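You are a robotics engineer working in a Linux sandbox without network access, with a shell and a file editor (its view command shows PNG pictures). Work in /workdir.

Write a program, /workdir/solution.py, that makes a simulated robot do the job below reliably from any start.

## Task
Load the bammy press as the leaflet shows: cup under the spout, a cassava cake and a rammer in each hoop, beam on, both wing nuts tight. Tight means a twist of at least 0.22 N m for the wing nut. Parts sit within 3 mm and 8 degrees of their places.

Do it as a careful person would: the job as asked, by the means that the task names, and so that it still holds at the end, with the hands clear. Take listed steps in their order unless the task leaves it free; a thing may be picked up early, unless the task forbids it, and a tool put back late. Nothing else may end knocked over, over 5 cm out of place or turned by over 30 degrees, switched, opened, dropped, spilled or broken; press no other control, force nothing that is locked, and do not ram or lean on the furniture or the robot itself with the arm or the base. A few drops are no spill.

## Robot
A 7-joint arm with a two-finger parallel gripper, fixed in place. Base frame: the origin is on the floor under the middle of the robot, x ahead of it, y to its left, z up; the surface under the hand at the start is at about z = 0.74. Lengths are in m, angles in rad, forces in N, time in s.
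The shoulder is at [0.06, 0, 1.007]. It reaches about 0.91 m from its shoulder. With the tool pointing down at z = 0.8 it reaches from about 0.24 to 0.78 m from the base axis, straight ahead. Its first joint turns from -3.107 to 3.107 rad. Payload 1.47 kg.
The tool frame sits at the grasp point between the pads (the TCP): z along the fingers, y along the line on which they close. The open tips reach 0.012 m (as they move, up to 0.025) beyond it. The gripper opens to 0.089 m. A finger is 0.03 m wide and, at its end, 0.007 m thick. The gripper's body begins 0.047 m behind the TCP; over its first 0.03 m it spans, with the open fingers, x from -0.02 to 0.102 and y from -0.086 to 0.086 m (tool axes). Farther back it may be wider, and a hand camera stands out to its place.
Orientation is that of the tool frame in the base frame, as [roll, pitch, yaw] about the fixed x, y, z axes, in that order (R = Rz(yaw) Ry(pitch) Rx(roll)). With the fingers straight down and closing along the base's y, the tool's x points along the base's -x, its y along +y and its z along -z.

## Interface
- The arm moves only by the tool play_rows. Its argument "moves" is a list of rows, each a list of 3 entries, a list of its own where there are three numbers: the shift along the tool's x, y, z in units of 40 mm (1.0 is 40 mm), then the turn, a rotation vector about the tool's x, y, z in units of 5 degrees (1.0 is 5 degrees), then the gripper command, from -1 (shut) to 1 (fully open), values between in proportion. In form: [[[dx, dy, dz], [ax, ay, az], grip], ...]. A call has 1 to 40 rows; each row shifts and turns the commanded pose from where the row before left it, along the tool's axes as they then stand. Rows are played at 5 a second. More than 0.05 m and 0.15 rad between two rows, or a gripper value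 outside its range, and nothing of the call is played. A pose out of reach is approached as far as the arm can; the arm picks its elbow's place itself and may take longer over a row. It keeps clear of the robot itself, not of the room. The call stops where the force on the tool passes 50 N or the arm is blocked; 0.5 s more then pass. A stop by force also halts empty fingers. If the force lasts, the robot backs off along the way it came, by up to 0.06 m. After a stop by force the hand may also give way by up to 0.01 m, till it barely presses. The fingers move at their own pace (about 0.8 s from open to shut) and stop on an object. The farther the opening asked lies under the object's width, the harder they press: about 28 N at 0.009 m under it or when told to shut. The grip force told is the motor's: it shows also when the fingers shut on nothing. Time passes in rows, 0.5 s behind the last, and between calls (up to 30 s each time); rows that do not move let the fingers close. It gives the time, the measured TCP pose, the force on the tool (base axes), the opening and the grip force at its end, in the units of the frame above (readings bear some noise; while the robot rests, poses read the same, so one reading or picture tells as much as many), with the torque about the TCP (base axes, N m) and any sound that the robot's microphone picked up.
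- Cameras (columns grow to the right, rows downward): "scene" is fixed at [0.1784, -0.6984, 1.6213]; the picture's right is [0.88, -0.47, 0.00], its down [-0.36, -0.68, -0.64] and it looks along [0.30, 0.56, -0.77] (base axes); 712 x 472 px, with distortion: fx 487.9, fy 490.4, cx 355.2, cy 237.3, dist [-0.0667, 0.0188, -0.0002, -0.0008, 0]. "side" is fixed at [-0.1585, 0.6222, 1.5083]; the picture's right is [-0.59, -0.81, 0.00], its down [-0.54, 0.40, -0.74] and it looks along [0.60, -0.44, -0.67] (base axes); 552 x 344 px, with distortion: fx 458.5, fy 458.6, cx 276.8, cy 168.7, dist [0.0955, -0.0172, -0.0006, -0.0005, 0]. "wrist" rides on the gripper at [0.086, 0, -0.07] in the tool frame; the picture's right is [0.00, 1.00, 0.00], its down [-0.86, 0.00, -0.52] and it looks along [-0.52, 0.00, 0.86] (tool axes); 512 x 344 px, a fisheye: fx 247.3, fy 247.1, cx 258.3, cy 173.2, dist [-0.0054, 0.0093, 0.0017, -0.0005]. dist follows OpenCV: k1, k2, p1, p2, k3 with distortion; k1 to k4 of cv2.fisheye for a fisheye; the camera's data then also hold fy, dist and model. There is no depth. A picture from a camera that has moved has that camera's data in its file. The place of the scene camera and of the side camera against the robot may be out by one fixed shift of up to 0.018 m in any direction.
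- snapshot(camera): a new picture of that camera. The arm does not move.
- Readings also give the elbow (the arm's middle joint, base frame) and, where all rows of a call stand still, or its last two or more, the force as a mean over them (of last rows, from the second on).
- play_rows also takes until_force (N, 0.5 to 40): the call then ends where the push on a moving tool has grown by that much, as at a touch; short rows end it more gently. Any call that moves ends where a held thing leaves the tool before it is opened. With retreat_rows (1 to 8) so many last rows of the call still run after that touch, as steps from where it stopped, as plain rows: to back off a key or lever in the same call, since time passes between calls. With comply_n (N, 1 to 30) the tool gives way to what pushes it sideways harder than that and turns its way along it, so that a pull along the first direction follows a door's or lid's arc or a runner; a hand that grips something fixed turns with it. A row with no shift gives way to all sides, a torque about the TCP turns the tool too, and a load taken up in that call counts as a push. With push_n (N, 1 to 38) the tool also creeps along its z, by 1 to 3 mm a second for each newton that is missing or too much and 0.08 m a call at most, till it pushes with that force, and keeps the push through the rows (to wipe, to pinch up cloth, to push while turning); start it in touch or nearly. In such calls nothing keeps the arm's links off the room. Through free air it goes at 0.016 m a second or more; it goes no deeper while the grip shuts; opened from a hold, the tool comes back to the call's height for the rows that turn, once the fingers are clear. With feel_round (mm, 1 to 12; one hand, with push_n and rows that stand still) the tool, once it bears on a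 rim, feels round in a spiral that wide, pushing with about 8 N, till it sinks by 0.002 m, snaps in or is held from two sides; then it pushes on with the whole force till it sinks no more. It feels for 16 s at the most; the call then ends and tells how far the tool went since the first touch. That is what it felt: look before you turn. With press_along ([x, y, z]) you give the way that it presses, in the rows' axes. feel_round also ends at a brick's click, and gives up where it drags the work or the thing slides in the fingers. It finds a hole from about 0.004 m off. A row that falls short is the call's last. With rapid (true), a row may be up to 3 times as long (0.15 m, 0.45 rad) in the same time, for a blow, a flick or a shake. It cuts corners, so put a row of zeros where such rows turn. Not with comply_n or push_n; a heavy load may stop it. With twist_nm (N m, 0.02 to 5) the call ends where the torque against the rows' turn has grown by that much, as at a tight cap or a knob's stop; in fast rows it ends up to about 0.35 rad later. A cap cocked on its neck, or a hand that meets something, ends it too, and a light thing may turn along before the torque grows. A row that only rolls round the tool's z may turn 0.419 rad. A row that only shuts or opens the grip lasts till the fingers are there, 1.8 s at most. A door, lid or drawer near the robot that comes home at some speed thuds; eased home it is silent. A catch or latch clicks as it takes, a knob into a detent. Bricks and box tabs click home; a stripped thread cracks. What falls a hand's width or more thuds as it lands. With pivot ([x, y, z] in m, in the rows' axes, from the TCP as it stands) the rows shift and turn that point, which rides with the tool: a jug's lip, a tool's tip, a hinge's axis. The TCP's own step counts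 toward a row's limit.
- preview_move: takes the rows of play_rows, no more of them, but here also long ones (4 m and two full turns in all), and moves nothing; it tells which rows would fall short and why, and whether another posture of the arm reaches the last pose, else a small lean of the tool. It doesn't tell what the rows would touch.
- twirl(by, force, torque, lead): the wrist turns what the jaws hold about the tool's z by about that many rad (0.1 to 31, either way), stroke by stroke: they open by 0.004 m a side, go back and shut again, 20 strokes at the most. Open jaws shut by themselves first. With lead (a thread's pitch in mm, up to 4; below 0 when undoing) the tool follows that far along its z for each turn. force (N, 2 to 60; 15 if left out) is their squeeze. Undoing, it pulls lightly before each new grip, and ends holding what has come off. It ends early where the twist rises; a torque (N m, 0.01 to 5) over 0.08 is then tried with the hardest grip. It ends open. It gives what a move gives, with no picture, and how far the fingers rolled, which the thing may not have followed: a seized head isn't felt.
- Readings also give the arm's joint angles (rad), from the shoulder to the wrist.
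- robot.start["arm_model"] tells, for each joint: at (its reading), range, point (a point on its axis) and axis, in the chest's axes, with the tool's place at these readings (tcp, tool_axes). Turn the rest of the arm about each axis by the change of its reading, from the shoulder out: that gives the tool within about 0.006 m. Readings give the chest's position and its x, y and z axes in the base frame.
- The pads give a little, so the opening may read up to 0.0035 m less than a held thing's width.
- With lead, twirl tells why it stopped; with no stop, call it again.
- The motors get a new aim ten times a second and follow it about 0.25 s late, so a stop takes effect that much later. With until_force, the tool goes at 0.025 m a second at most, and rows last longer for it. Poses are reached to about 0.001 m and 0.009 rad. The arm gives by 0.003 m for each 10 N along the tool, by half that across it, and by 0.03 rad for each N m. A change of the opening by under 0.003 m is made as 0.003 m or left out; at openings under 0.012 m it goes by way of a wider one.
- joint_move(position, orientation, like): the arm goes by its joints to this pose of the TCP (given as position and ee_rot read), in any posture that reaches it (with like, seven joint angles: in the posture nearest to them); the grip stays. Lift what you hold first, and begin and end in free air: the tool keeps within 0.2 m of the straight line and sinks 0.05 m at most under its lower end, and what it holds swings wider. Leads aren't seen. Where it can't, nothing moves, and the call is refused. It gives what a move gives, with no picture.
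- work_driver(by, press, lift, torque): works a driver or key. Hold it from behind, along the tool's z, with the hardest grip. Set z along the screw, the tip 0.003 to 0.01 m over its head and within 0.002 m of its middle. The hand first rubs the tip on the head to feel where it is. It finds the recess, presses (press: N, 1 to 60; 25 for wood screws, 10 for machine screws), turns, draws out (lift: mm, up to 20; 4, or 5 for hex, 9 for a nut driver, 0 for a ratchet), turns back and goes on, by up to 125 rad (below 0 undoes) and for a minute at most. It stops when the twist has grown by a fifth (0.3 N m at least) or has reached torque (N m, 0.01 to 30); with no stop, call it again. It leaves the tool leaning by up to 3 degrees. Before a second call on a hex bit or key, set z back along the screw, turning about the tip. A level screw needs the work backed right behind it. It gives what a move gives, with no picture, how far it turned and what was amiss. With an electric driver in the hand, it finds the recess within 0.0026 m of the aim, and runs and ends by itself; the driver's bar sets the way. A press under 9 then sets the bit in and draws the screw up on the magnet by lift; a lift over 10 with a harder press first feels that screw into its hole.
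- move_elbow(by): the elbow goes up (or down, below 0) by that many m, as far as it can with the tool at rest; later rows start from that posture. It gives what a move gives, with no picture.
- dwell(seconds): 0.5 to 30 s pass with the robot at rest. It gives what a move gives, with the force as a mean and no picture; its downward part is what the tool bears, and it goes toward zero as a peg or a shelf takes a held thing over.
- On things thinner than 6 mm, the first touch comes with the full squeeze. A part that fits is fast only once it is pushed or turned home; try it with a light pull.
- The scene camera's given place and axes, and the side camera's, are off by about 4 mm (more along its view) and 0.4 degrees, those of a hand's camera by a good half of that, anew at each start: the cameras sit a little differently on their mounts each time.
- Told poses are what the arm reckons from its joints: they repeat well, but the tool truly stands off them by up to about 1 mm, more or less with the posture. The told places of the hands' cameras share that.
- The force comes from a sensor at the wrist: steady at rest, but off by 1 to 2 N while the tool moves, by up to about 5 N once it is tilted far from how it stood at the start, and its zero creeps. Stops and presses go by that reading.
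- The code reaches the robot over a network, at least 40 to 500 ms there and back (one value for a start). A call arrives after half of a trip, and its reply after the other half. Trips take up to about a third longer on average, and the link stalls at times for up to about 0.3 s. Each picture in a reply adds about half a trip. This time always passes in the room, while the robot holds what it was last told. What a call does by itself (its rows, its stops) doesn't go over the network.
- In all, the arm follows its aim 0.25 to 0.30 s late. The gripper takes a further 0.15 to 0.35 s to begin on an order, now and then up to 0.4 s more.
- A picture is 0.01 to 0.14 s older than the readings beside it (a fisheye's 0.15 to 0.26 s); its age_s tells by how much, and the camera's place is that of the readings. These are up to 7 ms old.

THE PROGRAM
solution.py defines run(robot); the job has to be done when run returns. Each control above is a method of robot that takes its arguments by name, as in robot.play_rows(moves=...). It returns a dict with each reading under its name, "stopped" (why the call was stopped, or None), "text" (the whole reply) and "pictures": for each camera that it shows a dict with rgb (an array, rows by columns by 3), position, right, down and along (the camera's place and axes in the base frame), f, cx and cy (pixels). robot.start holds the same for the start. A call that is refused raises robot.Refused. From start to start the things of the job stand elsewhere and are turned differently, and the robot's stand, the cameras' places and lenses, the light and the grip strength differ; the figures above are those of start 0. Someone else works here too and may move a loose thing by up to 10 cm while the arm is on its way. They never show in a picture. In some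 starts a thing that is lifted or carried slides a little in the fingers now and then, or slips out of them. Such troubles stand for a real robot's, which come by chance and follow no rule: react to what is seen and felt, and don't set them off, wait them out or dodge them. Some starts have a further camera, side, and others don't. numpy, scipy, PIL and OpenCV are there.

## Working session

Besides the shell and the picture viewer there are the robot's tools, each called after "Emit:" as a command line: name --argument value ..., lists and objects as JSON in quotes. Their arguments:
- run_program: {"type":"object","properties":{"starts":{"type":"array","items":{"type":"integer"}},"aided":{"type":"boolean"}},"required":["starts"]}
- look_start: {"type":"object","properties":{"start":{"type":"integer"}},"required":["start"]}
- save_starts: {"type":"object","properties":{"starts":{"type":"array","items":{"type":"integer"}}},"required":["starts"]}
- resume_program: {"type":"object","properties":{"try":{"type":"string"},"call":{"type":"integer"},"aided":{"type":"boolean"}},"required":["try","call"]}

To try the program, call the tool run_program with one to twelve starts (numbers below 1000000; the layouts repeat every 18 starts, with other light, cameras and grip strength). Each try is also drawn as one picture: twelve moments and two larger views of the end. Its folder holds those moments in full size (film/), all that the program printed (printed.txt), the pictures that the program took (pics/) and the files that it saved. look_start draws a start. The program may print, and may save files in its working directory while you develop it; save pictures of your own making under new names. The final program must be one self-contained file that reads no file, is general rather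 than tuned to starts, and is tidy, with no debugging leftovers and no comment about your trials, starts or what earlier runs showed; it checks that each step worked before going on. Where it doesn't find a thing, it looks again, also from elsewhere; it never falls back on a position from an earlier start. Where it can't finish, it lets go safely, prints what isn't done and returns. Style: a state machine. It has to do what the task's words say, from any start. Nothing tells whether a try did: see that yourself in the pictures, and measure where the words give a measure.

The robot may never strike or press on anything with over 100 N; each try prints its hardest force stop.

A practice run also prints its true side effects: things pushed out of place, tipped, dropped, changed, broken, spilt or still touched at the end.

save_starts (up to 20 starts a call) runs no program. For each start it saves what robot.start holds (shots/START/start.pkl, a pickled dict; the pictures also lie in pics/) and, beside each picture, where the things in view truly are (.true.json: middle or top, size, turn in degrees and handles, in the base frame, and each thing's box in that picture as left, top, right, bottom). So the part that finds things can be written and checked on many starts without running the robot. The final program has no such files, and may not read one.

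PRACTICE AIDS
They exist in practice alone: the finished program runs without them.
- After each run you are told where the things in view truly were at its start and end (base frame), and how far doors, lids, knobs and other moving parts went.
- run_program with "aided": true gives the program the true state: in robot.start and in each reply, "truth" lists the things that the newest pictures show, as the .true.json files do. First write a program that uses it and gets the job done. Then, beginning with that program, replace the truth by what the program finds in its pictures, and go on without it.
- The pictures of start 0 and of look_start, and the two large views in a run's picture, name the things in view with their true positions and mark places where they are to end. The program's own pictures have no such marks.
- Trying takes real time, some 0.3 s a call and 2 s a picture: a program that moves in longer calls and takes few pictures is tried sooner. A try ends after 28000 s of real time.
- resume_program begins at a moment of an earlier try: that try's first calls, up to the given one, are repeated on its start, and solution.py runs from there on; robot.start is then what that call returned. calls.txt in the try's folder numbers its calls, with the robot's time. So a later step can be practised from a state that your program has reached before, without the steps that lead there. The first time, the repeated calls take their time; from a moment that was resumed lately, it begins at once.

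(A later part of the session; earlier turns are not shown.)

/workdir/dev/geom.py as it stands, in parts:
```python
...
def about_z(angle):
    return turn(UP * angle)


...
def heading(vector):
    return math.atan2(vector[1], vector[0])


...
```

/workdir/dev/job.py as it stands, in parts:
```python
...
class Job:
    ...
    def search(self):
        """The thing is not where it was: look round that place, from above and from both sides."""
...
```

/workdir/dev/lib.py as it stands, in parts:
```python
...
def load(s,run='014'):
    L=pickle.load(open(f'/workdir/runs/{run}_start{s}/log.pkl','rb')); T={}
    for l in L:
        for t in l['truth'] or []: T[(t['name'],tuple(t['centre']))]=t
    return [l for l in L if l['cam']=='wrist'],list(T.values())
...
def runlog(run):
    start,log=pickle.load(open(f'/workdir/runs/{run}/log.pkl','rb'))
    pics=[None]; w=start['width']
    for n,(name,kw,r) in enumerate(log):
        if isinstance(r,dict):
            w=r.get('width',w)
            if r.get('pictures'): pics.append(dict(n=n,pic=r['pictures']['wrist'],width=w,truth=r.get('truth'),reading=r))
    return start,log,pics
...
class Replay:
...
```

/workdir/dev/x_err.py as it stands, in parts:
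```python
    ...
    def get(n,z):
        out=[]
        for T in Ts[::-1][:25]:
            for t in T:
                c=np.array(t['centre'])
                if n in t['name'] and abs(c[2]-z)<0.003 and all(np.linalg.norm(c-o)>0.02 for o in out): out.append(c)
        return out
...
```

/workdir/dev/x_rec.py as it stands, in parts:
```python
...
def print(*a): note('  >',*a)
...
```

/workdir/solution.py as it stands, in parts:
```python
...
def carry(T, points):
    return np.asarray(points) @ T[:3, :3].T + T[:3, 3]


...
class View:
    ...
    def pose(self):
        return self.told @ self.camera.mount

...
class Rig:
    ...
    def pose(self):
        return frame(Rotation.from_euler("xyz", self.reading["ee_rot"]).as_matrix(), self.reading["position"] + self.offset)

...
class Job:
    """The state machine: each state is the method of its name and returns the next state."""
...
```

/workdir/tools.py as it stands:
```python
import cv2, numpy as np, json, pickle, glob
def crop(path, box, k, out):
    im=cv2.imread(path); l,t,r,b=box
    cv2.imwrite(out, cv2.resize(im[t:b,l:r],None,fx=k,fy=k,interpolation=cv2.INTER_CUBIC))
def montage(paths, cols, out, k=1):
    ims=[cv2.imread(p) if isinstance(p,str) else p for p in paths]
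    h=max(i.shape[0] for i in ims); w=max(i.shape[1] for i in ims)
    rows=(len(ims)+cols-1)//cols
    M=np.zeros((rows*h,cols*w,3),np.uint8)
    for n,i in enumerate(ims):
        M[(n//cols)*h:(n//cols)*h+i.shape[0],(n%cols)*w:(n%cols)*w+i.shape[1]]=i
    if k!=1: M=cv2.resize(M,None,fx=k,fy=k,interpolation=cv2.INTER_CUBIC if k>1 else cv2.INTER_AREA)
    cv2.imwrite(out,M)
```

```bash
cd /workdir; cmp solution.py dev/final_b.txt && echo "final build in place"; cat dev/x_err.py; sed -n 1,153p dev/models.py; cat dev/head.py
```

```text
final build in place
exec(open('/workdir/dev/lib.py').read())
import glob,collections
S=collections.defaultdict(list)
for pat in sys.argv[1:]:
  for d in sorted(glob.glob(f'/workdir/runs/{pat}_start*')):
    if not os.path.exists(d+'/log.pkl'): continue
    start,log=pickle.load(open(d+'/log.pkl','rb'))
    Ts=[r['truth'] for _,_,r in log if isinstance(r,dict) and r.get('truth')]
    def get(n,z):
        out=[]
        for T in Ts[::-1][:25]:
            for t in T:
                c=np.array(t['centre'])
                if n in t['name'] and abs(c[2]-z)<0.003 and all(np.linalg.norm(c-o)>0.02 for o in out): out.append(c)
        return out
    N=get('nut',0.9); S['tilt'].append([max(t['tilt'] for t in Ts[-1] if 'leaf' not in t['name']),0])
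    if len(N)!=2: continue
    c=(N[0]+N[1])/2; a=np.round(heading(N[0]-N[1])/(np.pi/4))*np.pi/4; R=about_z(a)
    if R[:,1]@c<0: R=about_z(a+np.pi)
    loc=lambda p:((p-c)@R)[:2]*1000
    seat=lambda p:loc(p)-[70*round(loc(p)[0]/70),0]
    H=get('hoop',0.83); s=os.path.basename(d)
    b=loc(get('board',0.807)[0])+[0,14.5]; S['board'].append(b); S['beam'].append(loc(get('beam',0.879)[0])); S['cup'].append(loc(get('cup',0.772)[0])+[0,64])
    for h in H: S['hoop'].append(seat(h)); S['hoop-board'].append(seat(h)-b)
    for n,z in (('cake',0.822),('rammer',0.85)):
        for p in get(n,z):
            S[n].append(seat(p)); S[n+'-hoop'].append(loc(p)-loc(min(H,key=lambda h:np.linalg.norm(h-p))))
for k,v in S.items():
    v=np.array(v); r=np.linalg.norm(v,axis=1); print('%-12s n%3d mean %s sd %s  r>2.5: %d  r>3: %d max %.1f'%(k,len(v),v.mean(0).round(2),v.std(0).round(2),(r>2.5).sum(),(r>3).sum(),r.max()))


# ---- The hand, the press and its parts ----

def fingertip(width):
    """How far the fingertips stand beyond the TCP at this opening."""
    return math.sqrt(0.055 ** 2 - (width / 2 - 0.009) ** 2) - 0.030


@lru_cache(maxsize=64)
def hand_shape(width):
    shape, tip, half = Shape(0.008), fingertip(width), width / 2
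    across = frame(turn([0, np.pi / 2, 0]))
    for s in (-1, 1):
        shape.box(-0.015, 0.015, s * half, s * (half + 0.007), tip - 0.018, tip)
        shape.box(-0.015, 0.015, s * half, s * (half + 0.014), tip - 0.040, tip - 0.018)
        link = [(0.037, 0.002), (0.037, 0.018), (0.058, 0.047), (0.10, 0.05), (0.10, 0.002)]
        shape.prism([(back - tip, s * (half + out)) for back, out in link[::s]], -0.016, 0.016, across)
    shape.box(-0.021, 0.021, -0.056, 0.056, -0.077, -0.047).box(-0.04, 0.04, -0.056, 0.056, -0.13, -0.077)
    shape.box(0.03, 0.105, -0.018, 0.018, -0.125, -0.059).box(-0.062, -0.035, -0.022, 0.022, -0.155, -0.093)
    return shape.drum(0, 0, 0.046, -0.27, -0.13)


def press_shape():
    shape = Shape(0.012)
    shape.box(-0.1746, 0.1746, -0.0996, 0.0448, 0.001, 0.0113).box(-0.1496, 0.1496, -0.0296, 0.0296, 0.0113, 0.0571)
    for s in (-1, 1):
        shape.box(s * 0.1509, s * 0.1675, -0.0195, 0.0195, 0.0113, 0.1282)
        shape.drum(s * ROD_X, 0, 0.0039, 0.0571, ROD_TOP, rims=False).circle(s * ROD_X, 0, ROD_TOP, 0.0039)
        shape.circle(s * 0.1634, -0.0882, 0.0123, 0.0042).circle(s * 0.1634, 0.0339, 0.0123, 0.0042)
    return shape.circle(0, RING_Y, 0.016, 0.0294, 0.002, 32).circle(0, RING_Y, 0.016, 0.0294, -0.002, 32)


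def leaflet_shape():
    side = frame(np.array([[0.0, 0, 1], [1, 0, 0], [0, 1, 0]]))
    return Shape(0.015).prism([(0, 0), (0.19, 0), (0.125, 0.265)], -0.21, 0.21, side)


def board_shape():
    shape = Shape(0.008).box(-0.1448, 0.1448, -0.0289, 0.0289, 0.0004, 0.0139)
    for x in SEATS:
        shape.circle(x, 0, 0.019, 0.0285, count=24)
        for groove in (-0.009, 0, 0.009):
            for s in (-1, 1):
                shape.line((x - 0.02, groove + s * 0.001, 0.0143), (x + 0.02, groove + s * 0.001, 0.0143), count=2)
                shape.line((x + s * 0.02, groove - 0.0005, 0.0143), (x + s * 0.02, groove + 0.0005, 0.0143), count=2)
    for s in (-1, 1):
        shape.circle(s * ROD_X, 0, 0.0143, 0.0046, count=20).line((s * 0.011, -0.031, 0.012), (s * 0.011, -0.057, 0.012), count=7)
    shape.line((-0.011, -0.057, 0.009), (0.011, -0.057, 0.009), count=5)
    return shape.box(-0.0108, 0.0108, -0.057, -0.029, 0.005, 0.009, edges=False)


def beam_shape():
    shape = Shape(0.008).box(-0.1676, 0.1676, -0.0146, 0.0146, 0.0004, 0.0197)
    return shape.circle(-ROD_X, 0, 0.0197, 0.0048, count=24).circle(ROD_X, 0, 0.0197, 0.0048, count=24)


def tube_shape(radius, bore, height):
    return Shape(0.003).drum(0, 0, radius, 0, height).circle(0, 0, height, bore)


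def cake_shape():
    return Shape(0.003).drum(0, 0, 0.0204, 0.0026, 0.0175).drum(0, 0, 0.018, 0, 0.0202, flanks=False)


def rammer_shape():
    return Shape().drum(0, 0, 0.0204, 0.0004, 0.0096).drum(0, 0, 0.0118, 0.0096, 0.0345)


def nut_shape():
    shape = Shape(0.0025).drum(0, 0, 0.0093, 0, 0.012).circle(0, 0, 0, 0.0048).circle(0, 0, 0.012, 0.004)
    wing = np.array([(8, 2), (17, 6), (23, 15.2), (22, 22.2), (15, 22.6), (8, 12)]) / 1000
    for s in (-1, 1):
        shape.prism(wing, -0.0022, 0.0022, frame(np.array([[s, 0, 0], [0, 0, -s], [0, 1, 0]])))
    return shape


def lattice(xs, ys, zs):
    return np.stack(np.meshgrid(xs, ys, zs), -1).reshape(-1, 3).astype(float)


def around(radius, zs, count=6):
    return np.array([(radius * np.cos(a), radius * np.sin(a), z) for a in np.arange(count) * 2 * np.pi / count for z in zs])


@dataclass(frozen=True, eq=False)
class Kind:
    """What is known beforehand about a sort of thing."""
    name: str
    shape: Shape
    tint: tuple         # log(R/G) and log(G/B) against the table, then their spreads
    skin: np.ndarray    # points that show this tint
    height: float
    rests: tuple = (0,)  # tilts (degrees) at which it can lie still
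    order: int = 0      # how often it repeats in a turn about its axis; 0 if it is round
    doubtful: float = 0.3  # a find that scores less is not believed
    most_lean: float = 20  # degrees that the hand may lean when it puts the thing in its place

    @property
    def long(self):
        return self.shape.size > 0.1


TABLE, WIDE = 0.74, 0.089
PITCH, FIRM_TWIST, MOST_TRIES = 0.00125, 0.36, 20
LEEWAY = 0.0007  # how much of the play between two parts may be used up on purpose
PROPPED = 20  # degrees that a thing tilts when it stands with one side on a plank
STRIDE = np.array([35, 35, 0, 25, 14, 18, 10])  # path samples for each radian of each joint
# The press in its own frame: x along the bed, y away from the cup, z up from the table.
ROD_X, ROD_TOP, ROD_STEP, RING_Y, SEATS = 0.125, 0.159, 0.1335, -0.064, (0.0, -0.07, 0.07)
PLATE_TOP, BED_TOP, BOARD_TOP, POST_TOP = 0.012, 0.058, 0.072, 0.129
TEAK, PINE, CREAM = (0.41, 0.33, 0.09, 0.11), (0.175, 0.30, 0.06, 0.09), (0.045, 0.15, 0.05, 0.06)
BRASS, GLINT, STEEL = (0.2, 0.85, 0.13, 0.33), (0.0, 0.38, 0.09, 0.2), (0.0, -0.02, 0.12, 0.17)
PRESS = Kind("press", press_shape(), TEAK, lattice(np.linspace(-0.165, 0.165, 6), (-0.09, -0.03, 0.035), [0.011]), 0.16, order=1)
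LEAFLET = Kind("leaflet", leaflet_shape(), (0.05, 0.1, 0.1, 0.12), lattice((-0.2, 0, 0.2), [0.003], [0.006]), 0.265, order=1)
BOARD = Kind("drain board", board_shape(), PINE, lattice(np.linspace(-0.138, 0.138, 6), (-0.022, 0.022), [0.013]), 0.019, order=1)
BEAM = Kind("beam", beam_shape(), TEAK, lattice(np.linspace(-0.16, 0.16, 6), (-0.008, 0.008), [0.012]), 0.02, order=2)
CUP = Kind("cup", tube_shape(0.0255, 0.0226, 0.04), STEEL, around(0.022, [0.03]), 0.04, (0, 90, 180))
HOOP = Kind("hoop", tube_shape(0.0245, 0.0222, 0.0362), STEEL, around(0.0233, [0.036]), 0.036, (0, 90))
CAKE = Kind("cake", cake_shape(), CREAM, around(0.014, [0.012]), 0.02, (0, 90))
RAMMER = Kind("rammer", rammer_shape(), PINE, np.vstack([around(0.015, [0.006]), around(0.005, [0.028])]), 0.036, (0, 108, 180))
NUT = Kind("wing nut", nut_shape(), BRASS,
           np.vstack([lattice((-0.017, 0.017), [0], (0.012, 0.017)), lattice((-0.007, 0.007), [0], [0.006])]),
           0.023, (0, 90, 124, 180), 2, 0.16, 0)


@dataclass(eq=False)
class Thing:
    """A thing of some kind where the pictures show it."""
    kind: Kind
    pose: np.ndarray
    score: float = 0.0  # how well edges and colour bear it out
    edges: float = 0.0  # the edges' part in that

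    @property
    def middle(self):
        return carry(self.pose, UP * self.kind.height / 2)

    @property
    def tilt(self):
        return math.acos(np.clip(self.pose[2, 2], -1, 1))

    @property
    def merit(self):
        """The score, with the benefit of the doubt for round things that stand upright."""
        return self.score * (1 if self.kind.order else 1 - self.tilt / 25)

    @property
    def bottom(self):
        return carry(self.pose, self.kind.shape.corners)[:, 2].min()

    def distance(self, points):
        return self.kind.shape.distance(carry(inv(self.pose), points))
"""Loads the bammy press: cup, drain board, hoops, cakes, rammers, beam and both wing nuts.

Every part is found by fitting a model of its outline to pictures of the wrist camera. The state machine (Job, at the
end) surveys the table and then takes each part through

    CHOOSE -> LOCATE -> APPROACH -> TAKE -> BRING -> INSERT -> VERIFY

with EASE_DOWN for the board and the beam, LEVEL for cakes, and START_THREAD and TIGHTEN for the wing nuts. SEARCH,
MAKE_ROOM, DRAG, SET_ASIDE and RECOVER deal with parts that have moved, fallen over, slipped or are hard to get at.
"""
import math
from contextlib import suppress
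from copy import copy
from dataclasses import dataclass
from enum import Enum, auto
from functools import cached_property, lru_cache
from itertools import islice

import cv2
import numpy as np
from scipy.spatial.transform import Rotation
```

```bash
cd /workdir/dev; python3 x_err.py 035; python3 x_err.py 032; ls ../shots | head -3; ls ../shots/0/pics; python3 -c "
import json,glob
f=glob.glob('/workdir/shots/0/pics/*scene*.true.json')[0]
d=json.load(open(f)); print(type(d)); 
for t in (d if isinstance(d,list) else d.get('things',d)): print(t)
" | cut -c1-260
```

```text
tilt         n 12 mean [15.  0.] sd [49.75  0.  ]  r>2.5: 1  r>3: 1 max 180.0
board        n 11 mean [-0.    0.49] sd [0.45 0.52]  r>2.5: 0  r>3: 0 max 1.5
beam         n 11 mean [0.5  0.28] sd [0.64 0.63]  r>2.5: 0  r>3: 0 max 1.6
cup          n 11 mean [-0.16  0.47] sd [0.37 0.46]  r>2.5: 0  r>3: 0 max 1.1
hoop         n 33 mean [0.01 0.59] sd [0.67 0.55]  r>2.5: 0  r>3: 0 max 2.2
hoop-board   n 33 mean [0.01 0.11] sd [0.59 0.5 ]  r>2.5: 0  r>3: 0 max 1.3
cake         n 33 mean [-0.14  0.6 ] sd [0.8  0.88]  r>2.5: 1  r>3: 0 max 2.8
cake-hoop    n 33 mean [-0.15  0.01] sd [0.61 0.72]  r>2.5: 0  r>3: 0 max 1.4
rammer       n 33 mean [0.2 0.9] sd [0.6 0.7]  r>2.5: 2  r>3: 0 max 2.8
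rammer-hoop  n 33 mean [0.19 0.31] sd [0.48 0.57]  r>2.5: 0  r>3: 0 max 1.4
tilt         n 12 mean [0. 0.] sd [0. 0.]  r>2.5: 0  r>3: 0 max 0.0
board        n 12 mean [-0.14  0.33] sd [0.5  0.51]  r>2.5: 0  r>3: 0 max 1.1
beam         n 12 mean [0.43 0.37] sd [0.51 0.42]  r>2.5: 0  r>3: 0 max 1.4
cup          n 12 mean [-0.17  0.57] sd [0.45 0.44]  r>2.5: 0  r>3: 0 max 1.0
hoop         n 36 mean [-0.16  0.79] sd [0.71 0.73]  r>2.5: 0  r>3: 0 max 2.0
hoop-board   n 36 mean [-0.01  0.46] sd [0.57 0.58]  r>2.5: 0  r>3: 0 max 1.5
cake         n 36 mean [-0.33  1.03] sd [0.72 0.89]  r>2.5: 2  r>3: 1 max 3.2
cake-hoop    n 36 mean [-0.17  0.24] sd [0.59 0.54]  r>2.5: 0  r>3: 0 max 2.0
rammer       n 36 mean [-0.08  1.27] sd [0.85 0.88]  r>2.5: 4  r>3: 1 max 3.0
rammer-hoop  n 36 mean [0.07 0.48] sd [0.52 0.55]  r>2.5: 0  r>3: 0 max 1.4
0
1
10
000_scene.json
000_scene.png
000_scene.true.json
000_side.json
000_side.png
000_side.true.json
000_wrist.json
000_wrist.png
000_wrist.true.json
<class 'dict'>
{'name': 'enamel drip cup', 'centre': [0.65, -0.112, 0.76], 'size': [0.051, 0.051, 0.04], 'yaw': -14.0, 'tilt': 0, 'foot_top_z': [0.74, 0.78], 'box': [402, 209, 426, 237]}
{'name': 'drain board', 'centre': [0.375, 0.154, 0.749], 'size': [0.29, 0.087, 0.019], 'yaw': 83.0, 'tilt': 0, 'foot_top_z': [0.74, 0.759], 'box': [231, 157, 284, 246]}
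{'name': 'press beam', 'centre': [0.342, -0.28, 0.75], 'size': [0.336, 0.03, 0.02], 'yaw': -85.0, 'tilt': 0, 'foot_top_z': [0.74, 0.76], 'box': [279, 276, 384, 418]}
{'name': 'steel hoop', 'centre': [0.635, 0.082, 0.758], 'size': [0.049, 0.049, 0.036], 'yaw': 93.0, 'tilt': 0, 'foot_top_z': [0.74, 0.776], 'box': [358, 164, 377, 187]}
{'name': 'cassava cake', 'centre': [0.355, 0.454, 0.75], 'size': [0.041, 0.041, 0.02], 'yaw': 116.0, 'tilt': 0, 'foot_top_z': [0.74, 0.76], 'box': [209, 124, 224, 138]}
{'name': 'wooden rammer', 'centre': [0.314, -0.038, 0.758], 'size': [0.041, 0.041, 0.036], 'yaw': -180.0, 'tilt': 0, 'foot_top_z': [0.74, 0.776], 'box': [258, 248, 278, 269]}
{'name': 'steel hoop', 'centre': [0.471, 0.543, 0.758], 'size': [0.049, 0.049, 0.036], 'yaw': 100.0, 'tilt': 0, 'foot_top_z': [0.74, 0.776], 'box': [235, 90, 253, 110]}
{'name': 'cassava cake', 'centre': [0.651, 0.33, 0.75], 'size': [0.041, 0.041, 0.02], 'yaw': 82.0, 'tilt': 0, 'foot_top_z': [0.74, 0.76], 'box': [322, 116, 337, 130]}
{'name': 'wooden rammer', 'centre': [0.648, -0.427, 0.758], 'size': [0.041, 0.041, 0.036], 'yaw': 45.0, 'tilt': 0, 'foot_top_z': [0.74, 0.776], 'box': [487, 321, 509, 344]}
{'name': 'steel hoop', 'centre': [0.51, 0.219, 0.758], 'size': [0.049, 0.049, 0.036], 'yaw': -159.0, 'tilt': 0, 'foot_top_z': [0.74, 0.776], 'box': [290, 148, 310, 171]}
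{'name': 'cassava cake', 'centre': [0.546, 0.388, 0.754], 'size': [0.041, 0.041, 0.02], 'yaw': 27.0, 'tilt': 0, 'foot_top_z': [0.744, 0.764], 'box': [280, 115, 295, 128]}
{'name': 'wooden rammer', 'centre': [0.552, -0.496, 0.758], 'size': [0.041, 0.041, 0.036], 'yaw': 163.0, 'tilt': 0, 'foot_top_z': [0.74, 0.776], 'box': [469, 372, 492, 397]}
{'name': 'wing nut', 'centre': [0.438, -0.374, 0.749], 'size': [0.046, 0.019, 0.023], 'yaw': 147.0, 'tilt': 90, 'foot_top_z': [0.74, 0.759], 'box': [382, 352, 406, 366]}
{'name': 'wing nut', 'centre': [0.569, -0.335, 0.749], 'size': [0.046, 0.019, 0.023], 'yaw': 147.0, 'tilt': 90, 'foot_top_z': [0.74, 0.759], 'box': [428, 308, 451, 322]}
```

```bash
cd /workdir/dev; cat > x_bias.py <<'E'
from lib import *
import glob,re,collections
S=collections.defaultdict(list)
num=lambda s:np.array([float(x) for x in s.split()])
for pat in sys.argv[1:]:
  for d in sorted(glob.glob(f'/workdir/runs/{pat}_start*')):
    tr=open(d+'/trace.txt').read().split('\n')
    c=[l for l in tr if 'calibrate->' in l][-1]
    P=num(re.search(r'press \[(.*?)\]',c)[1]); off=num(re.search(r'offset \[(.*?)\]',c)[1])
    start,log=pickle.load(open(d+'/log.pkl','rb'))
    T=[r['truth'] for _,_,r in log if isinstance(r,dict) and r.get('truth')][-1]
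    N=[np.array(t['centre']) for t in T if 'nut' in t['name'] and t['centre'][2]>0.89]
    if len(N)!=2: continue
    cen=(N[0]+N[1])/2; a=np.round(heading(N[0]-N[1])/(np.pi/4))*np.pi/4; R=about_z(a)
    if R[:,1]@cen<0: R=about_z(a+np.pi)
    S['press true-est'].append(((cen*1000+off-P)@R)[:2]); S['offset'].append((off@R)[:2])
    for l in tr:
        m=re.search(r'verify->CHOOSE \S+ (\D+?) \[(.*?)\].*true-est \[(.*?)\].*off goal \[(.*?)\]',l)
        if m: S[m[1]+' true-est'].append((num(m[3])@R)[:2]); S[m[1]+' off goal'].append((num(m[4])@R)[:2])
        m=re.search(r'approach->TAKE \S+ (\D+?) \[(.*?)\].*true-est \[(.*?)\].*direct True',l)
        if m and np.abs(num(m[3])).max()<4: S[m[1]+' pick true-est (radial)'].append((num(m[3])@about_z(heading(num(m[2])-[60,0,0])-np.pi/2))[:2])
for k,v in S.items():
    v=np.array(v); print('%-36s n%3d mean %s sd %s max %.1f'%(k,len(v),v.mean(0).round(2),v.std(0).round(2),np.linalg.norm(v,axis=1).max()))
E
python3 x_bias.py 035; echo; python3 x_bias.py 032 031 030; cat world.py
```

```text
press true-est                       n 11 mean [ 0.15 -0.18] sd [0.36 0.65] max 1.3
offset                               n 11 mean [ 0.06 -0.29] sd [0.82 0.95] max 1.7
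cup pick true-est (radial)           n 11 mean [0.29 0.09] sd [0.45 0.61] max 1.3
cup true-est                         n 11 mean [ 0.06 -0.5 ] sd [0.51 0.62] max 1.6
cup off goal                         n 11 mean [-0.16  0.76] sd [0.44 0.36] max 1.4
drain board pick true-est (radial)   n 11 mean [ 0.04 -0.36] sd [0.27 0.72] max 1.4
drain board true-est                 n 11 mean [-0.07 -0.32] sd [0.27 0.68] max 1.3
drain board off goal                 n 11 mean [-0.02  0.69] sd [0.48 0.39] max 1.4
hoop pick true-est (radial)          n 34 mean [ 0.02 -0.24] sd [0.47 0.63] max 1.5
hoop true-est                        n 33 mean [ 0.07 -0.3 ] sd [0.4  0.74] max 1.6
hoop off goal                        n 33 mean [0.02 0.42] sd [0.54 0.55] max 1.4
cake pick true-est (radial)          n 33 mean [ 0.05 -0.29] sd [0.45 0.64] max 1.4
cake true-est                        n 33 mean [0.02 0.05] sd [0.59 0.65] max 1.6
cake off goal                        n 33 mean [0. 0.] sd [0. 0.] max 0.0
rammer pick true-est (radial)        n 35 mean [0.14 0.26] sd [0.47 0.61] max 1.7
rammer true-est                      n 33 mean [ 0.05 -0.19] sd [0.39 0.69] max 1.6
rammer off goal                      n 33 mean [0.22 0.59] sd [0.38 0.51] max 1.8
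beam pick true-est (radial)          n 11 mean [ 0.48 -0.32] sd [0.48 0.71] max 1.7
beam true-est                        n 11 mean [ 0.56 -0.13] sd [0.53 0.77] max 1.8
beam off goal                        n 11 mean [-0.09  0.18] sd [0.79 0.45] max 1.6
wing nut pick true-est (radial)      n 23 mean [ 0.01 -0.38] sd [0.44 0.61] max 1.7
wing nut true-est                    n 22 mean [ 0.09 -0.25] sd [0.5  0.54] max 1.7
wing nut off goal                    n 22 mean [-0.1   0.07] sd [0.28 0.28] max 0.9

press true-est                       n 26 mean [ 0.07 -0.08] sd [0.39 0.47] max 1.5
offset                               n 26 mean [-0.04 -0.24] sd [0.82 0.9 ] max 1.7
cup pick true-est (radial)           n 34 mean [0.07 0.02] sd [0.56 0.49] max 1.4
cup true-est                         n 26 mean [-0.03 -0.37] sd [0.44 0.44] max 1.3
cup off goal                         n 26 mean [-0.09  0.76] sd [0.46 0.45] max 1.9
drain board pick true-est (radial)   n 22 mean [-0.12 -0.19] sd [0.29 0.66] max 1.6
drain board true-est                 n 22 mean [ 0.09 -0.13] sd [0.49 0.65] max 2.3
drain board off goal                 n 22 mean [0.03 0.38] sd [0.43 0.58] max 1.3
hoop pick true-est (radial)          n 68 mean [-0.07 -0.17] sd [0.62 0.56] max 2.2
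hoop true-est                        n 66 mean [ 0.11 -0.13] sd [0.54 0.59] max 2.5
hoop off goal                        n 66 mean [-0.07  0.45] sd [0.42 0.42] max 1.3
cake pick true-est (radial)          n 67 mean [-0.04 -0.19] sd [0.58 0.48] max 2.0
cake true-est                        n 66 mean [0.08 0.04] sd [0.65 0.67] max 2.2
cake off goal                        n 66 mean [0. 0.] sd [0. 0.] max 0.0
rammer pick true-est (radial)        n 68 mean [0.18 0.27] sd [0.64 0.54] max 2.9
rammer true-est                      n 66 mean [ 0.07 -0.24] sd [0.53 0.64] max 2.4
rammer off goal                      n 66 mean [0.19 0.46] sd [0.41 0.42] max 1.5
beam pick true-est (radial)          n 28 mean [ 0.3  -0.19] sd [0.53 0.47] max 1.4
beam true-est                        n 26 mean [ 0.09 -0.17] sd [0.64 0.56] max 2.6
beam off goal                        n 26 mean [0.24 0.38] sd [0.61 0.56] max 1.7
wing nut pick true-est (radial)      n 67 mean [-0.09 -0.26] sd [0.58 0.53] max 2.1
wing nut true-est                    n 52 mean [ 0.09 -0.1 ] sd [0.46 0.52] max 2.1
wing nut off goal                    n 52 mean [-0.15  0.02] sd [0.27 0.35] max 1.8


# ---- What stands where ----

class TableMap:
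    """The table from above, pieced together from the survey: where it is, and where it is bare."""

    STEP = 0.004

    def __init__(self, views, height):
        x, y = np.meshgrid(np.arange(-0.3, 1.05, self.STEP), np.arange(-1.0, 1.0, self.STEP))
        self.grid = np.stack([x, y, np.full(x.shape, height)], -1)
        colours, best = np.zeros(self.grid.shape), np.zeros(x.shape)
        for view in views:
            uv = view.project(self.grid)
            weight = sample(view.free, uv) * nearness(view, self.grid)
            colours[weight > best] = sample(view.colours, uv)[weight > best]
            best = np.maximum(best, weight)
        seen, grey = best > 0.08, np.array([0.0, 0.0, 5.0])
        for spread in (0.2, 0.1, 0.1):
            bare = seen & (np.linalg.norm(colours[..., :2] - grey[:2], axis=2) < spread) & (colours[..., 2] > grey[2] - 0.55)
            grey = np.median(colours[bare], 0)
        self.grey = grey.astype(np.float32)
        greyish = seen & (np.linalg.norm(colours[..., :2] - grey[:2], axis=2) < 0.16) & (colours[..., 2] > grey[2] - 0.7)
        top = cv2.convexHull(cv2.findNonZero(cv2.morphologyEx(greyish.astype(np.uint8), cv2.MORPH_OPEN, np.ones((13, 13)))))
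        self.table = cv2.dilate(cv2.fillConvexPoly(np.zeros(x.shape, np.uint8), top, 1), np.ones((9, 9))) > 0
        mat = seen & (colours[..., 0] - grey[0] < -0.2)
        self.off_mat = cv2.distanceTransform((~mat).astype(np.uint8), cv2.DIST_L2, 3) * self.STEP
        self.firm = np.zeros(x.shape, bool)

    def vouch(self, things):
        """Between things that stand on the table there is table."""
        cells = [(thing.middle - self.grid[0, 0])[:2] / self.STEP for thing in things]
        hull = cv2.convexHull(np.rint(cells).astype(np.int32))
        self.firm |= cv2.fillConvexPoly(np.zeros(self.firm.shape, np.uint8), hull, 1) > 0

    def spots(self, near=None, radius=None, step=1):
        spots = self.grid[::step, ::step][self.table[::step, ::step]]
        return spots if near is None else spots[np.linalg.norm(spots[:, :2] - near[:2], axis=1) < radius]


def best_views(views, point, screens, count=3):
    return sorted((v for v in views if v.shows(point[None], screens)[0]), key=lambda v: -nearness(v, point))[:count]


def sharpen(views, thing, slack, screens=()):
    """Bring a rough find onto the edges: by a fine local search, then by fitting."""
    shifts = lattice(np.arange(-4, 5) * 0.001, np.arange(-4, 5) * 0.001, [0])
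    scores = edge_scores(views, thing.kind, thing.pose, shifts, screens, 0.0008)
    reaches = (8, 6, 4, 3, 2, 1.5) if thing.kind.long else (3, 2, 1.5, 1.5)
    return fit(views, Thing(thing.kind, shifted(thing.pose, shifts[scores.argmax()])), slack, screens, reaches)


def gap(a, pose_a, b, pose_b, enough=0.05):
    """The distance between two shapes, or `enough` if it is more."""
    for one, other, T in ((a, b, inv(pose_b) @ pose_a), (b, a, inv(pose_a) @ pose_b)):
        points = carry(T, one.points)
        close = ((points > other.bounds[0] - enough) & (points < other.bounds[1] + enough)).all(1)
        if close.any():
            enough = min(enough, (other.distance(points[close]) - np.abs(one.radii[close])).min())
    return enough


class World:
    """What is known to stand where."""

    def __init__(self, table_map, press):
        self.map, self.press, self.leaflet = table_map, press, None
        self.loose, self.placed = [], []

    @property
    def table(self):
        return self.press.pose[2, 3]

    def others(self, but=None):
        return [t for t in [self.press, self.leaflet, *self.placed, *self.loose] if t is not None and t is not but]

    def near(self, point, but=None, radius=0.09):
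        return [t for t in self.others(but) if t.distance(point[None])[0] < radius]

    def floor(self, spots, but=None):
        """The spots, raised to the top of whatever could bear a thing there."""
        spots = np.c_[spots[:, :2], np.full(len(spots), self.table)]
        planks = [t for t in self.loose if t.kind.long and t.kind is not but and t.tilt < 0.1]
        for thing in [self.press] + planks + [t for t in self.placed if t.kind not in (CUP, HOOP)]:
            local = carry(inv(thing.pose), spots)
            for normals, offsets, corners in thing.kind.shape.solids:
                top = corners[:, 2].max()
                over = (np.c_[local[:, :2], np.full(len(local), top - 1e-4)] @ normals.T < offsets).all(1)
                spots[over, 2] = np.maximum(spots[over, 2], thing.pose[2, 3] + top)
        return spots

    def possible(self, thing):
        """Whether the thing would be sunk in neither the table nor one of the large things."""
        inner = 0.75 * carry(thing.pose, thing.kind.shape.corners) + 0.25 * thing.middle
        large = [t for t in self.others() if t.kind.long and not thing.kind.order]
        return thing.bottom > self.table - 0.002 and all(t.distance(inner).min() > -0.003 for t in large)

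    def settle(self, views, thing, but=None):
        """Fit a loose thing with height and tilt free, then rest it on what is under it if it about lies there."""
        kind, screens = thing.kind, [t for t in self.near(thing.middle, but) if t.distance(thing.middle[None])[0] > 0.003]
        loose = sharpen(views, thing, (0.01, 0.01, 0.003, 0.1, 0.1, 0.3), screens)
        heights = {self.table, self.floor(loose.middle[None], kind)[0, 2]}
        flats = [fit(views, Thing(kind, resting(kind, R, [*loose.middle[:2], z])), FLAT, screens)
                 for z in heights for R in at_rest(kind, loose.pose[:3, :3])]
        doubt = 0.85 if kind.long else 0.93
        best = max(flats + [loose], key=lambda t: t.edges * (doubt if t is loose else 1) * (1 if self.possible(t) else 0.7))
        if best.kind is CUP:
            best.score *= 0.75 if best.tilt > 0.7 else np.clip(blue_rim(views, best) / 0.07, 0.3, 1)
            flipped = best.pose @ frame(turn([np.pi, 0, 0]), UP * CUP.height)
            if 0.7 < best.tilt < 2.4 and mouth_merit(views, flipped) > mouth_merit(views, best.pose) + 0.015:
                best.pose = flipped
        elif best.kind is HOOP:
            best.score *= np.clip(2 - blue_rim(views, best) / 0.06, 0.3, 1)
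        elif best.kind is BOARD:
            ways = [best.pose, best.pose @ frame(about_z(np.pi))]
            best.pose = max(ways, key=lambda pose: edge_scores(views, BOARD, pose, HERE, screens, 0)[0])
        return best

    def on_way_down(self, views, kind, goal, entry):
        """The best match for a thing at its goal or straight above it."""
        screens = [self.press] + self.placed
        views = best_views(views, goal[:3, 3] + UP * (entry + kind.height), screens)
        rises, guesses = lattice([0], [0], np.arange(0, entry + 0.002, 0.001)), []
        for R in rest_turns(kind, [0]) if kind is NUT else [np.eye(3)]:
            pose = goal @ frame(R)
            scores = edge_scores(views, kind, pose, rises, screens) * colour_scores(views, kind, pose, rises, screens)
            guesses.append(Thing(kind, shifted(pose, rises[scores.argmax()]), scores.max()))
        best = max(guesses, key=lambda t: t.score)
        return fit(views, best, (0.001, 0.001, 0.002, 0.03, 0.03, 0.1), screens, (6, 4, 3, 2, 1.5)) if views else best

    def detect(self, views, kind, spots, tilts, count, but=None, strictness=1.0):
        """Up to `count` things of a kind among the spots, where nothing else is known to be."""
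        known = [t for t in self.loose + self.placed if t is not but and (t in self.loose or t.kind is kind)]
        for thing in known + [self.leaflet]:
            spots = spots[thing.distance(spots + UP * 0.006) > 0.003]
        screens, found = [self.press, self.leaflet], []
        views = [view.without([self.press] + self.placed + [t for t in known if t.kind.long]) for view in views]
        for tilt in tilts:
            for rough in sweep(views, kind, spots, rest_turns(kind, [tilt]), screens, count + 4):
                shown = best_views(views, rough.middle + UP * 0.012, screens)
                if shown:
                    found.append(self.settle(shown, rough, but))
        kept = []
        for thing in sorted(found, key=lambda t: -t.merit):
            alone = all(t.distance(thing.middle[None])[0] > 0.004 for t in kept + known)
            if alone and thing.score > strictness * kind.doubtful and self.possible(thing):
                kept.append(thing)
        return kept[:count]

    def clearance(self, shape, pose, things, enough=0.05):
        for thing in things:
            if np.linalg.norm(thing.pose[:3, 3] - pose[:3, 3]) < thing.kind.shape.size + shape.size + enough:
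                enough = gap(shape, pose, thing.kind.shape, thing.pose, enough)
        return enough

    def above_table(self, shape, pose):
        return (shape.corners @ pose[2, :3]).min() + pose[2, 3] - self.table
```

```bash
cd /workdir/dev; cat par.sh; nproc; cat > x_rel.py <<'E'
"""x_rel.py RUN : at each release in a slot: aim, measured hand and seen part against the target (press axes, mm)"""
from lib import *
import types,io,contextlib
run=sys.argv[1]
start,log,pics=runlog(run)
src=open(f'/workdir/runs/{run}/solution.py').read().split('import pickle, time')[0]
m=types.ModuleType('old'); sys.modules['old']=m; exec(src,m.__dict__)
job=m.Job(Replay(start,log,len(log))); out=[]; cur={}
lg=job.let_go; vf=job.verify; tk=job.take; ch=job.check_hold
def loc(v): return v@job.world.press.pose[:3,:3]*1000
def take():
    cur.clear(); cur['pick']=job.thing.pose.copy(); r=tk(); cur['hold0']=None if job.hold is None else job.hold.copy(); return r
def check_hold():
    ch(); cur['hover_aim']=job.rig.aim.copy(); cur['hover_pose']=job.rig.pose.copy()
def let_go(margin):
    if job.target is not None:
        cur.update(kind=job.thing.kind.name,aim=loc((job.rig.aim@job.hold-job.target)[:3,3]),hand=loc((job.rig.pose@job.hold-job.target)[:3,3]),
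            tool=job.rig.pose.copy(),hold=job.hold.copy(),force=np.array(job.rig.reading['wrist_force']),target=job.target.copy(),press=job.world.press.pose.copy(),style=job.grasp.style,call=job.robot.i)
    lg(margin)
    if job.target is not None: cur['after']=loc((job.rig.pose@cur['hold']-job.target)[:3,3])
def verify():
    r=vf()
    if job.slot.thing is not None and 'target' in cur:
        cur['seen']=loc((job.slot.thing.pose-cur['target'])[:3,3]); cur['abs']=loc(job.slot.thing.pose[:3,3]-carry(job.world.press.pose,job.slot.place)); out.append(dict(cur))
    return r
job.let_go,job.verify,job.take,job.check_hold=let_go,verify,take,check_hold
try:
    with contextlib.redirect_stdout(io.StringIO()): job.run()
except (Stop,AssertionError) as e: print(run,'stop',e)
pickle.dump(out,open(f'/workdir/runs/{run}/rel.pkl','wb')); print(run,len(out))
E
time sh par.sh x_rel.py $(cd ../runs; ls -d 035_start*)
```

```text
# par.sh script RUN... : the script on the runs, in two processes
s=$1; shift
OMP_NUM_THREADS=1 OPENBLAS_NUM_THREADS=1 python3 $s $(echo "$@" | tr ' ' '\n' | awk 'NR%2') > /tmp/p1.txt 2>&1 &
OMP_NUM_THREADS=1 OPENBLAS_NUM_THREADS=1 python3 $s $(echo "$@" | tr ' ' '\n' | awk 'NR%2==0') > /tmp/p2.txt 2>&1; wait; cat /tmp/p1.txt /tmp/p2.txt
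2
035_start100 14
035_start101 14
real	2m30.047s
user	4m33.327s
sys	0m1.299s
```

```bash
cd /workdir/dev; export OMP_NUM_THREADS=1 OPENBLAS_NUM_THREADS=1; time (printf '%s\n' 035_start96 035_start97 035_start98 035_start99 035_start102 035_start103 | xargs -P2 -n1 python3 x_rel.py)
```

```text
035_start96 14
035_start97 14
035_start98 14
035_start99 14
035_start102 14
035_start103 14
real	6m23.747s
user	11m57.961s
sys	0m5.248s
```

```bash
cd /workdir/dev; cat > x_rel2.py <<'E'
from lib import *
import glob,collections
S=collections.defaultdict(list)
for pat in sys.argv[1:]:
  for f in sorted(glob.glob(f'/workdir/runs/{pat}_start*/rel.pkl')):
    for c in pickle.load(open(f,'rb')):
        if c['kind']=='wing nut': continue
        for k in ('aim','hand','after','seen','abs'): S[c['kind'],k].append(c[k])
        S[c['kind'],'seen-hand'].append(c['seen']-c['hand'])
        d=c['press'][:3,:3]@(c['seen']-c['hand']); ax=about_z(heading(c['tool'][:3,0]) if abs(c['tool'][2,0])<0.9 else 0)
        S[c['kind'],'seen-hand tool'].append(d@ax)
        S[c['kind'],'force'].append(c['force']@c['press'][:3,:3])
        if c['kind'] in('hoop','cup'): print(f.split('/')[-2],c['kind'],c['style'],'toolx dir %4.0f'%np.degrees(heading(c['tool'][:3,0]@c['press'][:3,:3])),'aim',c['aim'].round(1),'hand',c['hand'].round(1),'seen',c['seen'].round(1),'F',(c['force']@c['press'][:3,:3]).round(1))
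for k,v in S.items():
    v=np.array(v); print('%-34s n%3d mean %s sd %s'%(k,len(v),v.mean(0).round(2),v.std(0).round(2)))
E
python3 x_rel2.py 035
```

```text
035_start100 cup (0, 0) toolx dir   90 aim [-0.3  0.3 -0.2] hand [-0.3  0.3 -0.2] seen [-0.1  0.8 -0. ] F [ 0.1 -0.1  0.1]
035_start100 hoop (-10, 0) toolx dir   90 aim [-0.   0.2 -2.9] hand [ 0.   1.1 -0.9] seen [-0.2  1.1  0. ] F [ 0.3 -0.7  3.6]
035_start100 hoop (0, 0) toolx dir   30 aim [-0.   0.5 -0.5] hand [-0.   0.5 -0.5] seen [-0.3  0.2 -0. ] F [0.1 0.1 0.5]
035_start100 hoop (0, 0) toolx dir  150 aim [-0.  -0.5 -3.5] hand [ 0.   0.7 -0.1] seen [-0.1  0.2 -0. ] F [-0.1 -0.4  3.1]
035_start101 cup (0, 0) toolx dir   90 aim [0.  0.3 0. ] hand [0.  0.3 0. ] seen [ 0.2  0.7 -0. ] F [-0.4 -0.9  1. ]
035_start101 hoop (0, 0) toolx dir   90 aim [-0.3  0.3 -0.1] hand [-0.3  0.3 -0.1] seen [0.1 0.4 0. ] F [-0.4 -0.4  1. ]
035_start101 hoop (0, 0) toolx dir  150 aim [ 0.2  0.1 -3.5] hand [ 0.1  0.1 -1.1] seen [-0.5 -0.   0. ] F [ 0.1 -1.6  4.1]
035_start101 hoop (0, 0) toolx dir   30 aim [ 0.2  0.2 -1.1] hand [ 0.2  0.2 -1.1] seen [1.2 0.3 0.1] F [-0.5 -0.1  1. ]
035_start102 cup (0, 0) toolx dir   90 aim [-0.1 -0.1 -0.2] hand [-0.1 -0.1 -0.2] seen [ 0.2  0.4 -0.1] F [ 0.1 -0.5  0.9]
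035_start102 hoop (0, 0) toolx dir   75 aim [-0.  -0.1 -2.9] hand [-0.3  0.4 -1.2] seen [0.2 0.3 0.1] F [ 0.2 -0.1  2.7]
035_start102 hoop (0, 0) toolx dir   30 aim [-0.1  0.1 -2.6] hand [ 0.  -0.1 -0.3] seen [0.5 0.9 0. ] F [ 0.1 -0.8  3.1]
035_start102 hoop (0, 0) toolx dir   30 aim [ 0.   0.1 -2.4] hand [ 0.3  0.5 -0.9] seen [0.8 1.  0. ] F [-0.4 -2.   4.1]
035_start103 cup (0, 0) toolx dir   90 aim [ 0.3  0.  -0.3] hand [ 0.3  0.  -0.3] seen [0. 1. 0.] F [-0.2 -0.5  0.5]
035_start103 hoop (0, 0) toolx dir   75 aim [-0.1  0.1 -3.3] hand [ 0.7  0.8 -1. ] seen [0.3 0.4 0. ] F [ 0.  -0.6  2. ]
035_start103 hoop (0, 0) toolx dir   30 aim [-0.2 -0.1 -3. ] hand [-0.   0.6 -1. ] seen [-0.6  1.2  0. ] F [-0.1 -0.8  2. ]
035_start103 hoop (0, 0) toolx dir   30 aim [-0.   0.  -2.5] hand [ 0.   0.3 -1.1] seen [0.3 1.2 0.1] F [-0.   0.3  2.4]
035_start96 cup (0, 0) toolx dir   90 aim [-0.2  0.8 -0.2] hand [-0.2  0.8 -0.2] seen [-0.3  0.3 -0.1] F [0.2 0.5 0.6]
035_start96 hoop (-10, 0) toolx dir   75 aim [ 0.   0.6 -3.3] hand [ 0.   0.5 -2. ] seen [ 0.3  0.6 -0. ] F [-0.1 -0.5  1. ]
035_start96 hoop (0, 0) toolx dir   30 aim [-0.2  0.1 -2.8] hand [-0.2 -0.5 -2.6] seen [ 0.6 -0.2  0. ] F [0.2 0.1 0.5]
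035_start96 hoop (0, 0) toolx dir   30 aim [-0.   0.2 -3.2] hand [-0.1  0.4 -2.4] seen [0.1 0.5 0.1] F [-0.2 -0.1  1.3]
035_start97 cup (0, 0) toolx dir   90 aim [-0.2  0.2  0. ] hand [-0.2  0.2  0. ] seen [-0.2  1.4 -0. ] F [ 0.  -0.2  0.4]
035_start97 hoop (0, 0) toolx dir   75 aim [-0.1 -0.  -3.1] hand [ 0.1 -0.  -1.9] seen [ 0.1 -0.5  0. ] F [0.2 0.2 0.7]
035_start97 hoop (0, 0) toolx dir   30 aim [-0.3  0.1 -3.1] hand [ 0.3  0.5 -0.7] seen [0.9 0.7 0. ] F [-0.9 -0.5  2.4]
035_start97 hoop (0, 0) toolx dir   30 aim [ 0.1  0.3 -1. ] hand [ 0.1  0.3 -1. ] seen [ 0.  -0.5  0. ] F [ 0.   0.  -0.1]
035_start98 cup (0, 0) toolx dir   90 aim [ 0.1 -0.   0.2] hand [ 0.1 -0.   0.2] seen [-0.4  0.9  0. ] F [-0.  -0.3  0.9]
035_start98 hoop (0, 0) toolx dir   90 aim [-0.  -0.1 -3.2] hand [-0.6  0.5 -1. ] seen [-0.9  0.9 -0. ] F [ 0.5 -0.9  2.5]
035_start98 hoop (0, 0) toolx dir   30 aim [-0.2  0.5 -0.2] hand [-0.2  0.5 -0.2] seen [-1.1  0.9  0. ] F [-0.1  0.1  0.2]
035_start98 hoop (0, 0) toolx dir   29 aim [ 0.2 -0.2 -3.5] hand [-0.3  0.7 -0.9] seen [-0.4  1.3  0. ] F [ 0.1 -2.3  3.4]
035_start99 cup (0, 0) toolx dir   90 aim [0.  0.1 0. ] hand [0.  0.1 0. ] seen [-0.7  0.2 -0.1] F [ 0.4 -0.5  0.7]
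035_start99 hoop (0, 0) toolx dir   90 aim [ 0.2  0.7 -0.7] hand [ 0.2  0.7 -0.7] seen [-0.3  1.   0. ] F [ 0.2 -0.1  0.2]
035_start99 hoop (0, 0) toolx dir  150 aim [-0.4  0.6 -1. ] hand [-0.4  0.6 -1. ] seen [-0.6  0.6  0. ] F [ 0.7  0.7 -0.3]
035_start99 hoop (0, 0) toolx dir   30 aim [-0.4  0.1 -1.4] hand [-0.4  0.1 -1.4] seen [-1.1  0.4  0. ] F [ 0.6  0.7 -0.5]
('cup', 'aim')                     n  8 mean [-0.06  0.19 -0.08] sd [0.18 0.26 0.17]
('cup', 'hand')                    n  8 mean [-0.06  0.19 -0.08] sd [0.18 0.26 0.17]
('cup', 'after')                   n  8 mean [-0.02  0.24 -0.09] sd [0.22 0.26 0.17]
('cup', 'seen')                    n  8 mean [-0.16  0.73 -0.03] sd [0.29 0.37 0.04]
('cup', 'abs')                     n  8 mean [-0.16  0.73 -0.03] sd [0.29 0.37 0.04]
('cup', 'seen-hand')               n  8 mean [-0.1   0.54  0.05] sd [0.34 0.52 0.16]
('cup', 'seen-hand tool')          n  8 mean [0.54 0.1  0.05] sd [0.52 0.34 0.16]
('cup', 'force')                   n  8 mean [ 0.02 -0.31  0.64] sd [0.23 0.38 0.28]
('drain board', 'aim')             n  8 mean [ 0.06  0.29 -1.68] sd [0.51 0.3  1.43]
('drain board', 'hand')            n  8 mean [-0.09  0.44 -0.24] sd [0.62 0.28 0.19]
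('drain board', 'after')           n  8 mean [-0.08  0.41 -0.26] sd [0.6  0.27 0.19]
('drain board', 'seen')            n  8 mean [-0.    0.82  0.09] sd [0.54 0.26 0.04]
('drain board', 'abs')             n  8 mean [-0.    0.82  0.09] sd [0.54 0.26 0.04]
('drain board', 'seen-hand')       n  8 mean [0.09 0.39 0.33] sd [0.51 0.39 0.19]
('drain board', 'seen-hand tool')  n  8 mean [-0.11  0.13  0.33] sd [0.5  0.53 0.19]
('drain board', 'force')           n  8 mean [ 0.21 -1.09  2.21] sd [1.11 0.89 2.06]
('hoop', 'aim')                    n 24 mean [-0.07  0.16 -2.28] sd [0.17 0.27 1.15]
('hoop', 'hand')                   n 24 mean [-0.03  0.41 -1.05] sd [0.28 0.33 0.64]
('hoop', 'after')                  n 24 mean [-0.13  0.14 -1.79] sd [0.27 0.45 0.97]
('hoop', 'seen')                   n 24 mean [-0.03  0.53  0.02] sd [0.6  0.5  0.02]
('hoop', 'abs')                    n 24 mean [-0.06  0.79  0.11] sd [0.66 0.58 0.05]
('hoop', 'seen-hand')              n 24 mean [0.   0.13 1.07] sd [0.49 0.45 0.65]
('hoop', 'seen-hand tool')         n 24 mean [0.15 0.17 1.07] sd [0.48 0.43 0.65]
('hoop', 'force')                  n 24 mean [ 0.01 -0.4   1.7 ] sd [0.35 0.74 1.4 ]
('cake', 'aim')                    n 24 mean [-0.02  0.05 28.33] sd [0.18 0.31 0.92]
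('cake', 'hand')                   n 24 mean [-0.09  0.2  28.46] sd [0.4  0.42 0.96]
('cake', 'after')                  n 24 mean [-0.07  0.2  28.54] sd [0.37 0.38 0.93]
('cake', 'seen')                   n 24 mean [0. 0. 0.] sd [0. 0. 0.]
('cake', 'abs')                    n 24 mean [-0.01  0.36  0.11] sd [0.35 0.34 0.05]
('cake', 'seen-hand')              n 24 mean [  0.09  -0.2  -28.46] sd [0.4  0.42 0.96]
('cake', 'seen-hand tool')         n 24 mean [ -0.06  -0.09 -28.46] sd [0.46 0.39 0.96]
('cake', 'force')                  n 24 mean [ 0.08 -0.1  -0.16] sd [0.36 0.49 0.66]
('rammer', 'aim')                  n 24 mean [-0.03 -0.04  1.04] sd [0.13 0.2  0.24]
('rammer', 'hand')                 n 24 mean [0.09 0.04 1.13] sd [0.38 0.4  0.3 ]
('rammer', 'after')                n 24 mean [0.06 0.11 1.26] sd [0.34 0.42 0.38]
('rammer', 'seen')                 n 24 mean [0.27 0.56 0.01] sd [0.42 0.54 0.01]
('rammer', 'abs')                  n 24 mean [0.25 0.91 0.12] sd [0.65 0.74 0.05]
('rammer', 'seen-hand')            n 24 mean [ 0.18  0.52 -1.12] sd [0.48 0.46 0.3 ]
('rammer', 'seen-hand tool')       n 24 mean [ 0.59 -0.09 -1.12] sd [0.43 0.46 0.3 ]
('rammer', 'force')                n 24 mean [-0.01  0.04 -0.07] sd [0.32 0.51 0.63]
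('beam', 'aim')                    n  8 mean [ 0.32  0.02 -1.13] sd [0.55 0.27 2.22]
('beam', 'hand')                   n  8 mean [0.56 0.06 1.97] sd [0.65 0.2  0.7 ]
('beam', 'after')                  n  8 mean [0.54 0.05 1.98] sd [0.6  0.19 0.67]
('beam', 'seen')                   n  8 mean [0.   0.18 0.03] sd [0.69 0.45 0.03]
('beam', 'abs')                    n  8 mean [0.   0.18 0.03] sd [0.69 0.45 0.03]
('beam', 'seen-hand')              n  8 mean [-0.56  0.12 -1.94] sd [0.47 0.41 0.7 ]
('beam', 'seen-hand tool')         n  8 mean [-0.58  0.28 -1.94] sd [0.44 0.33 0.7 ]
('beam', 'force')                  n  8 mean [-0.12 -2.44  5.1 ] sd [1.18 2.43 4.57]
```

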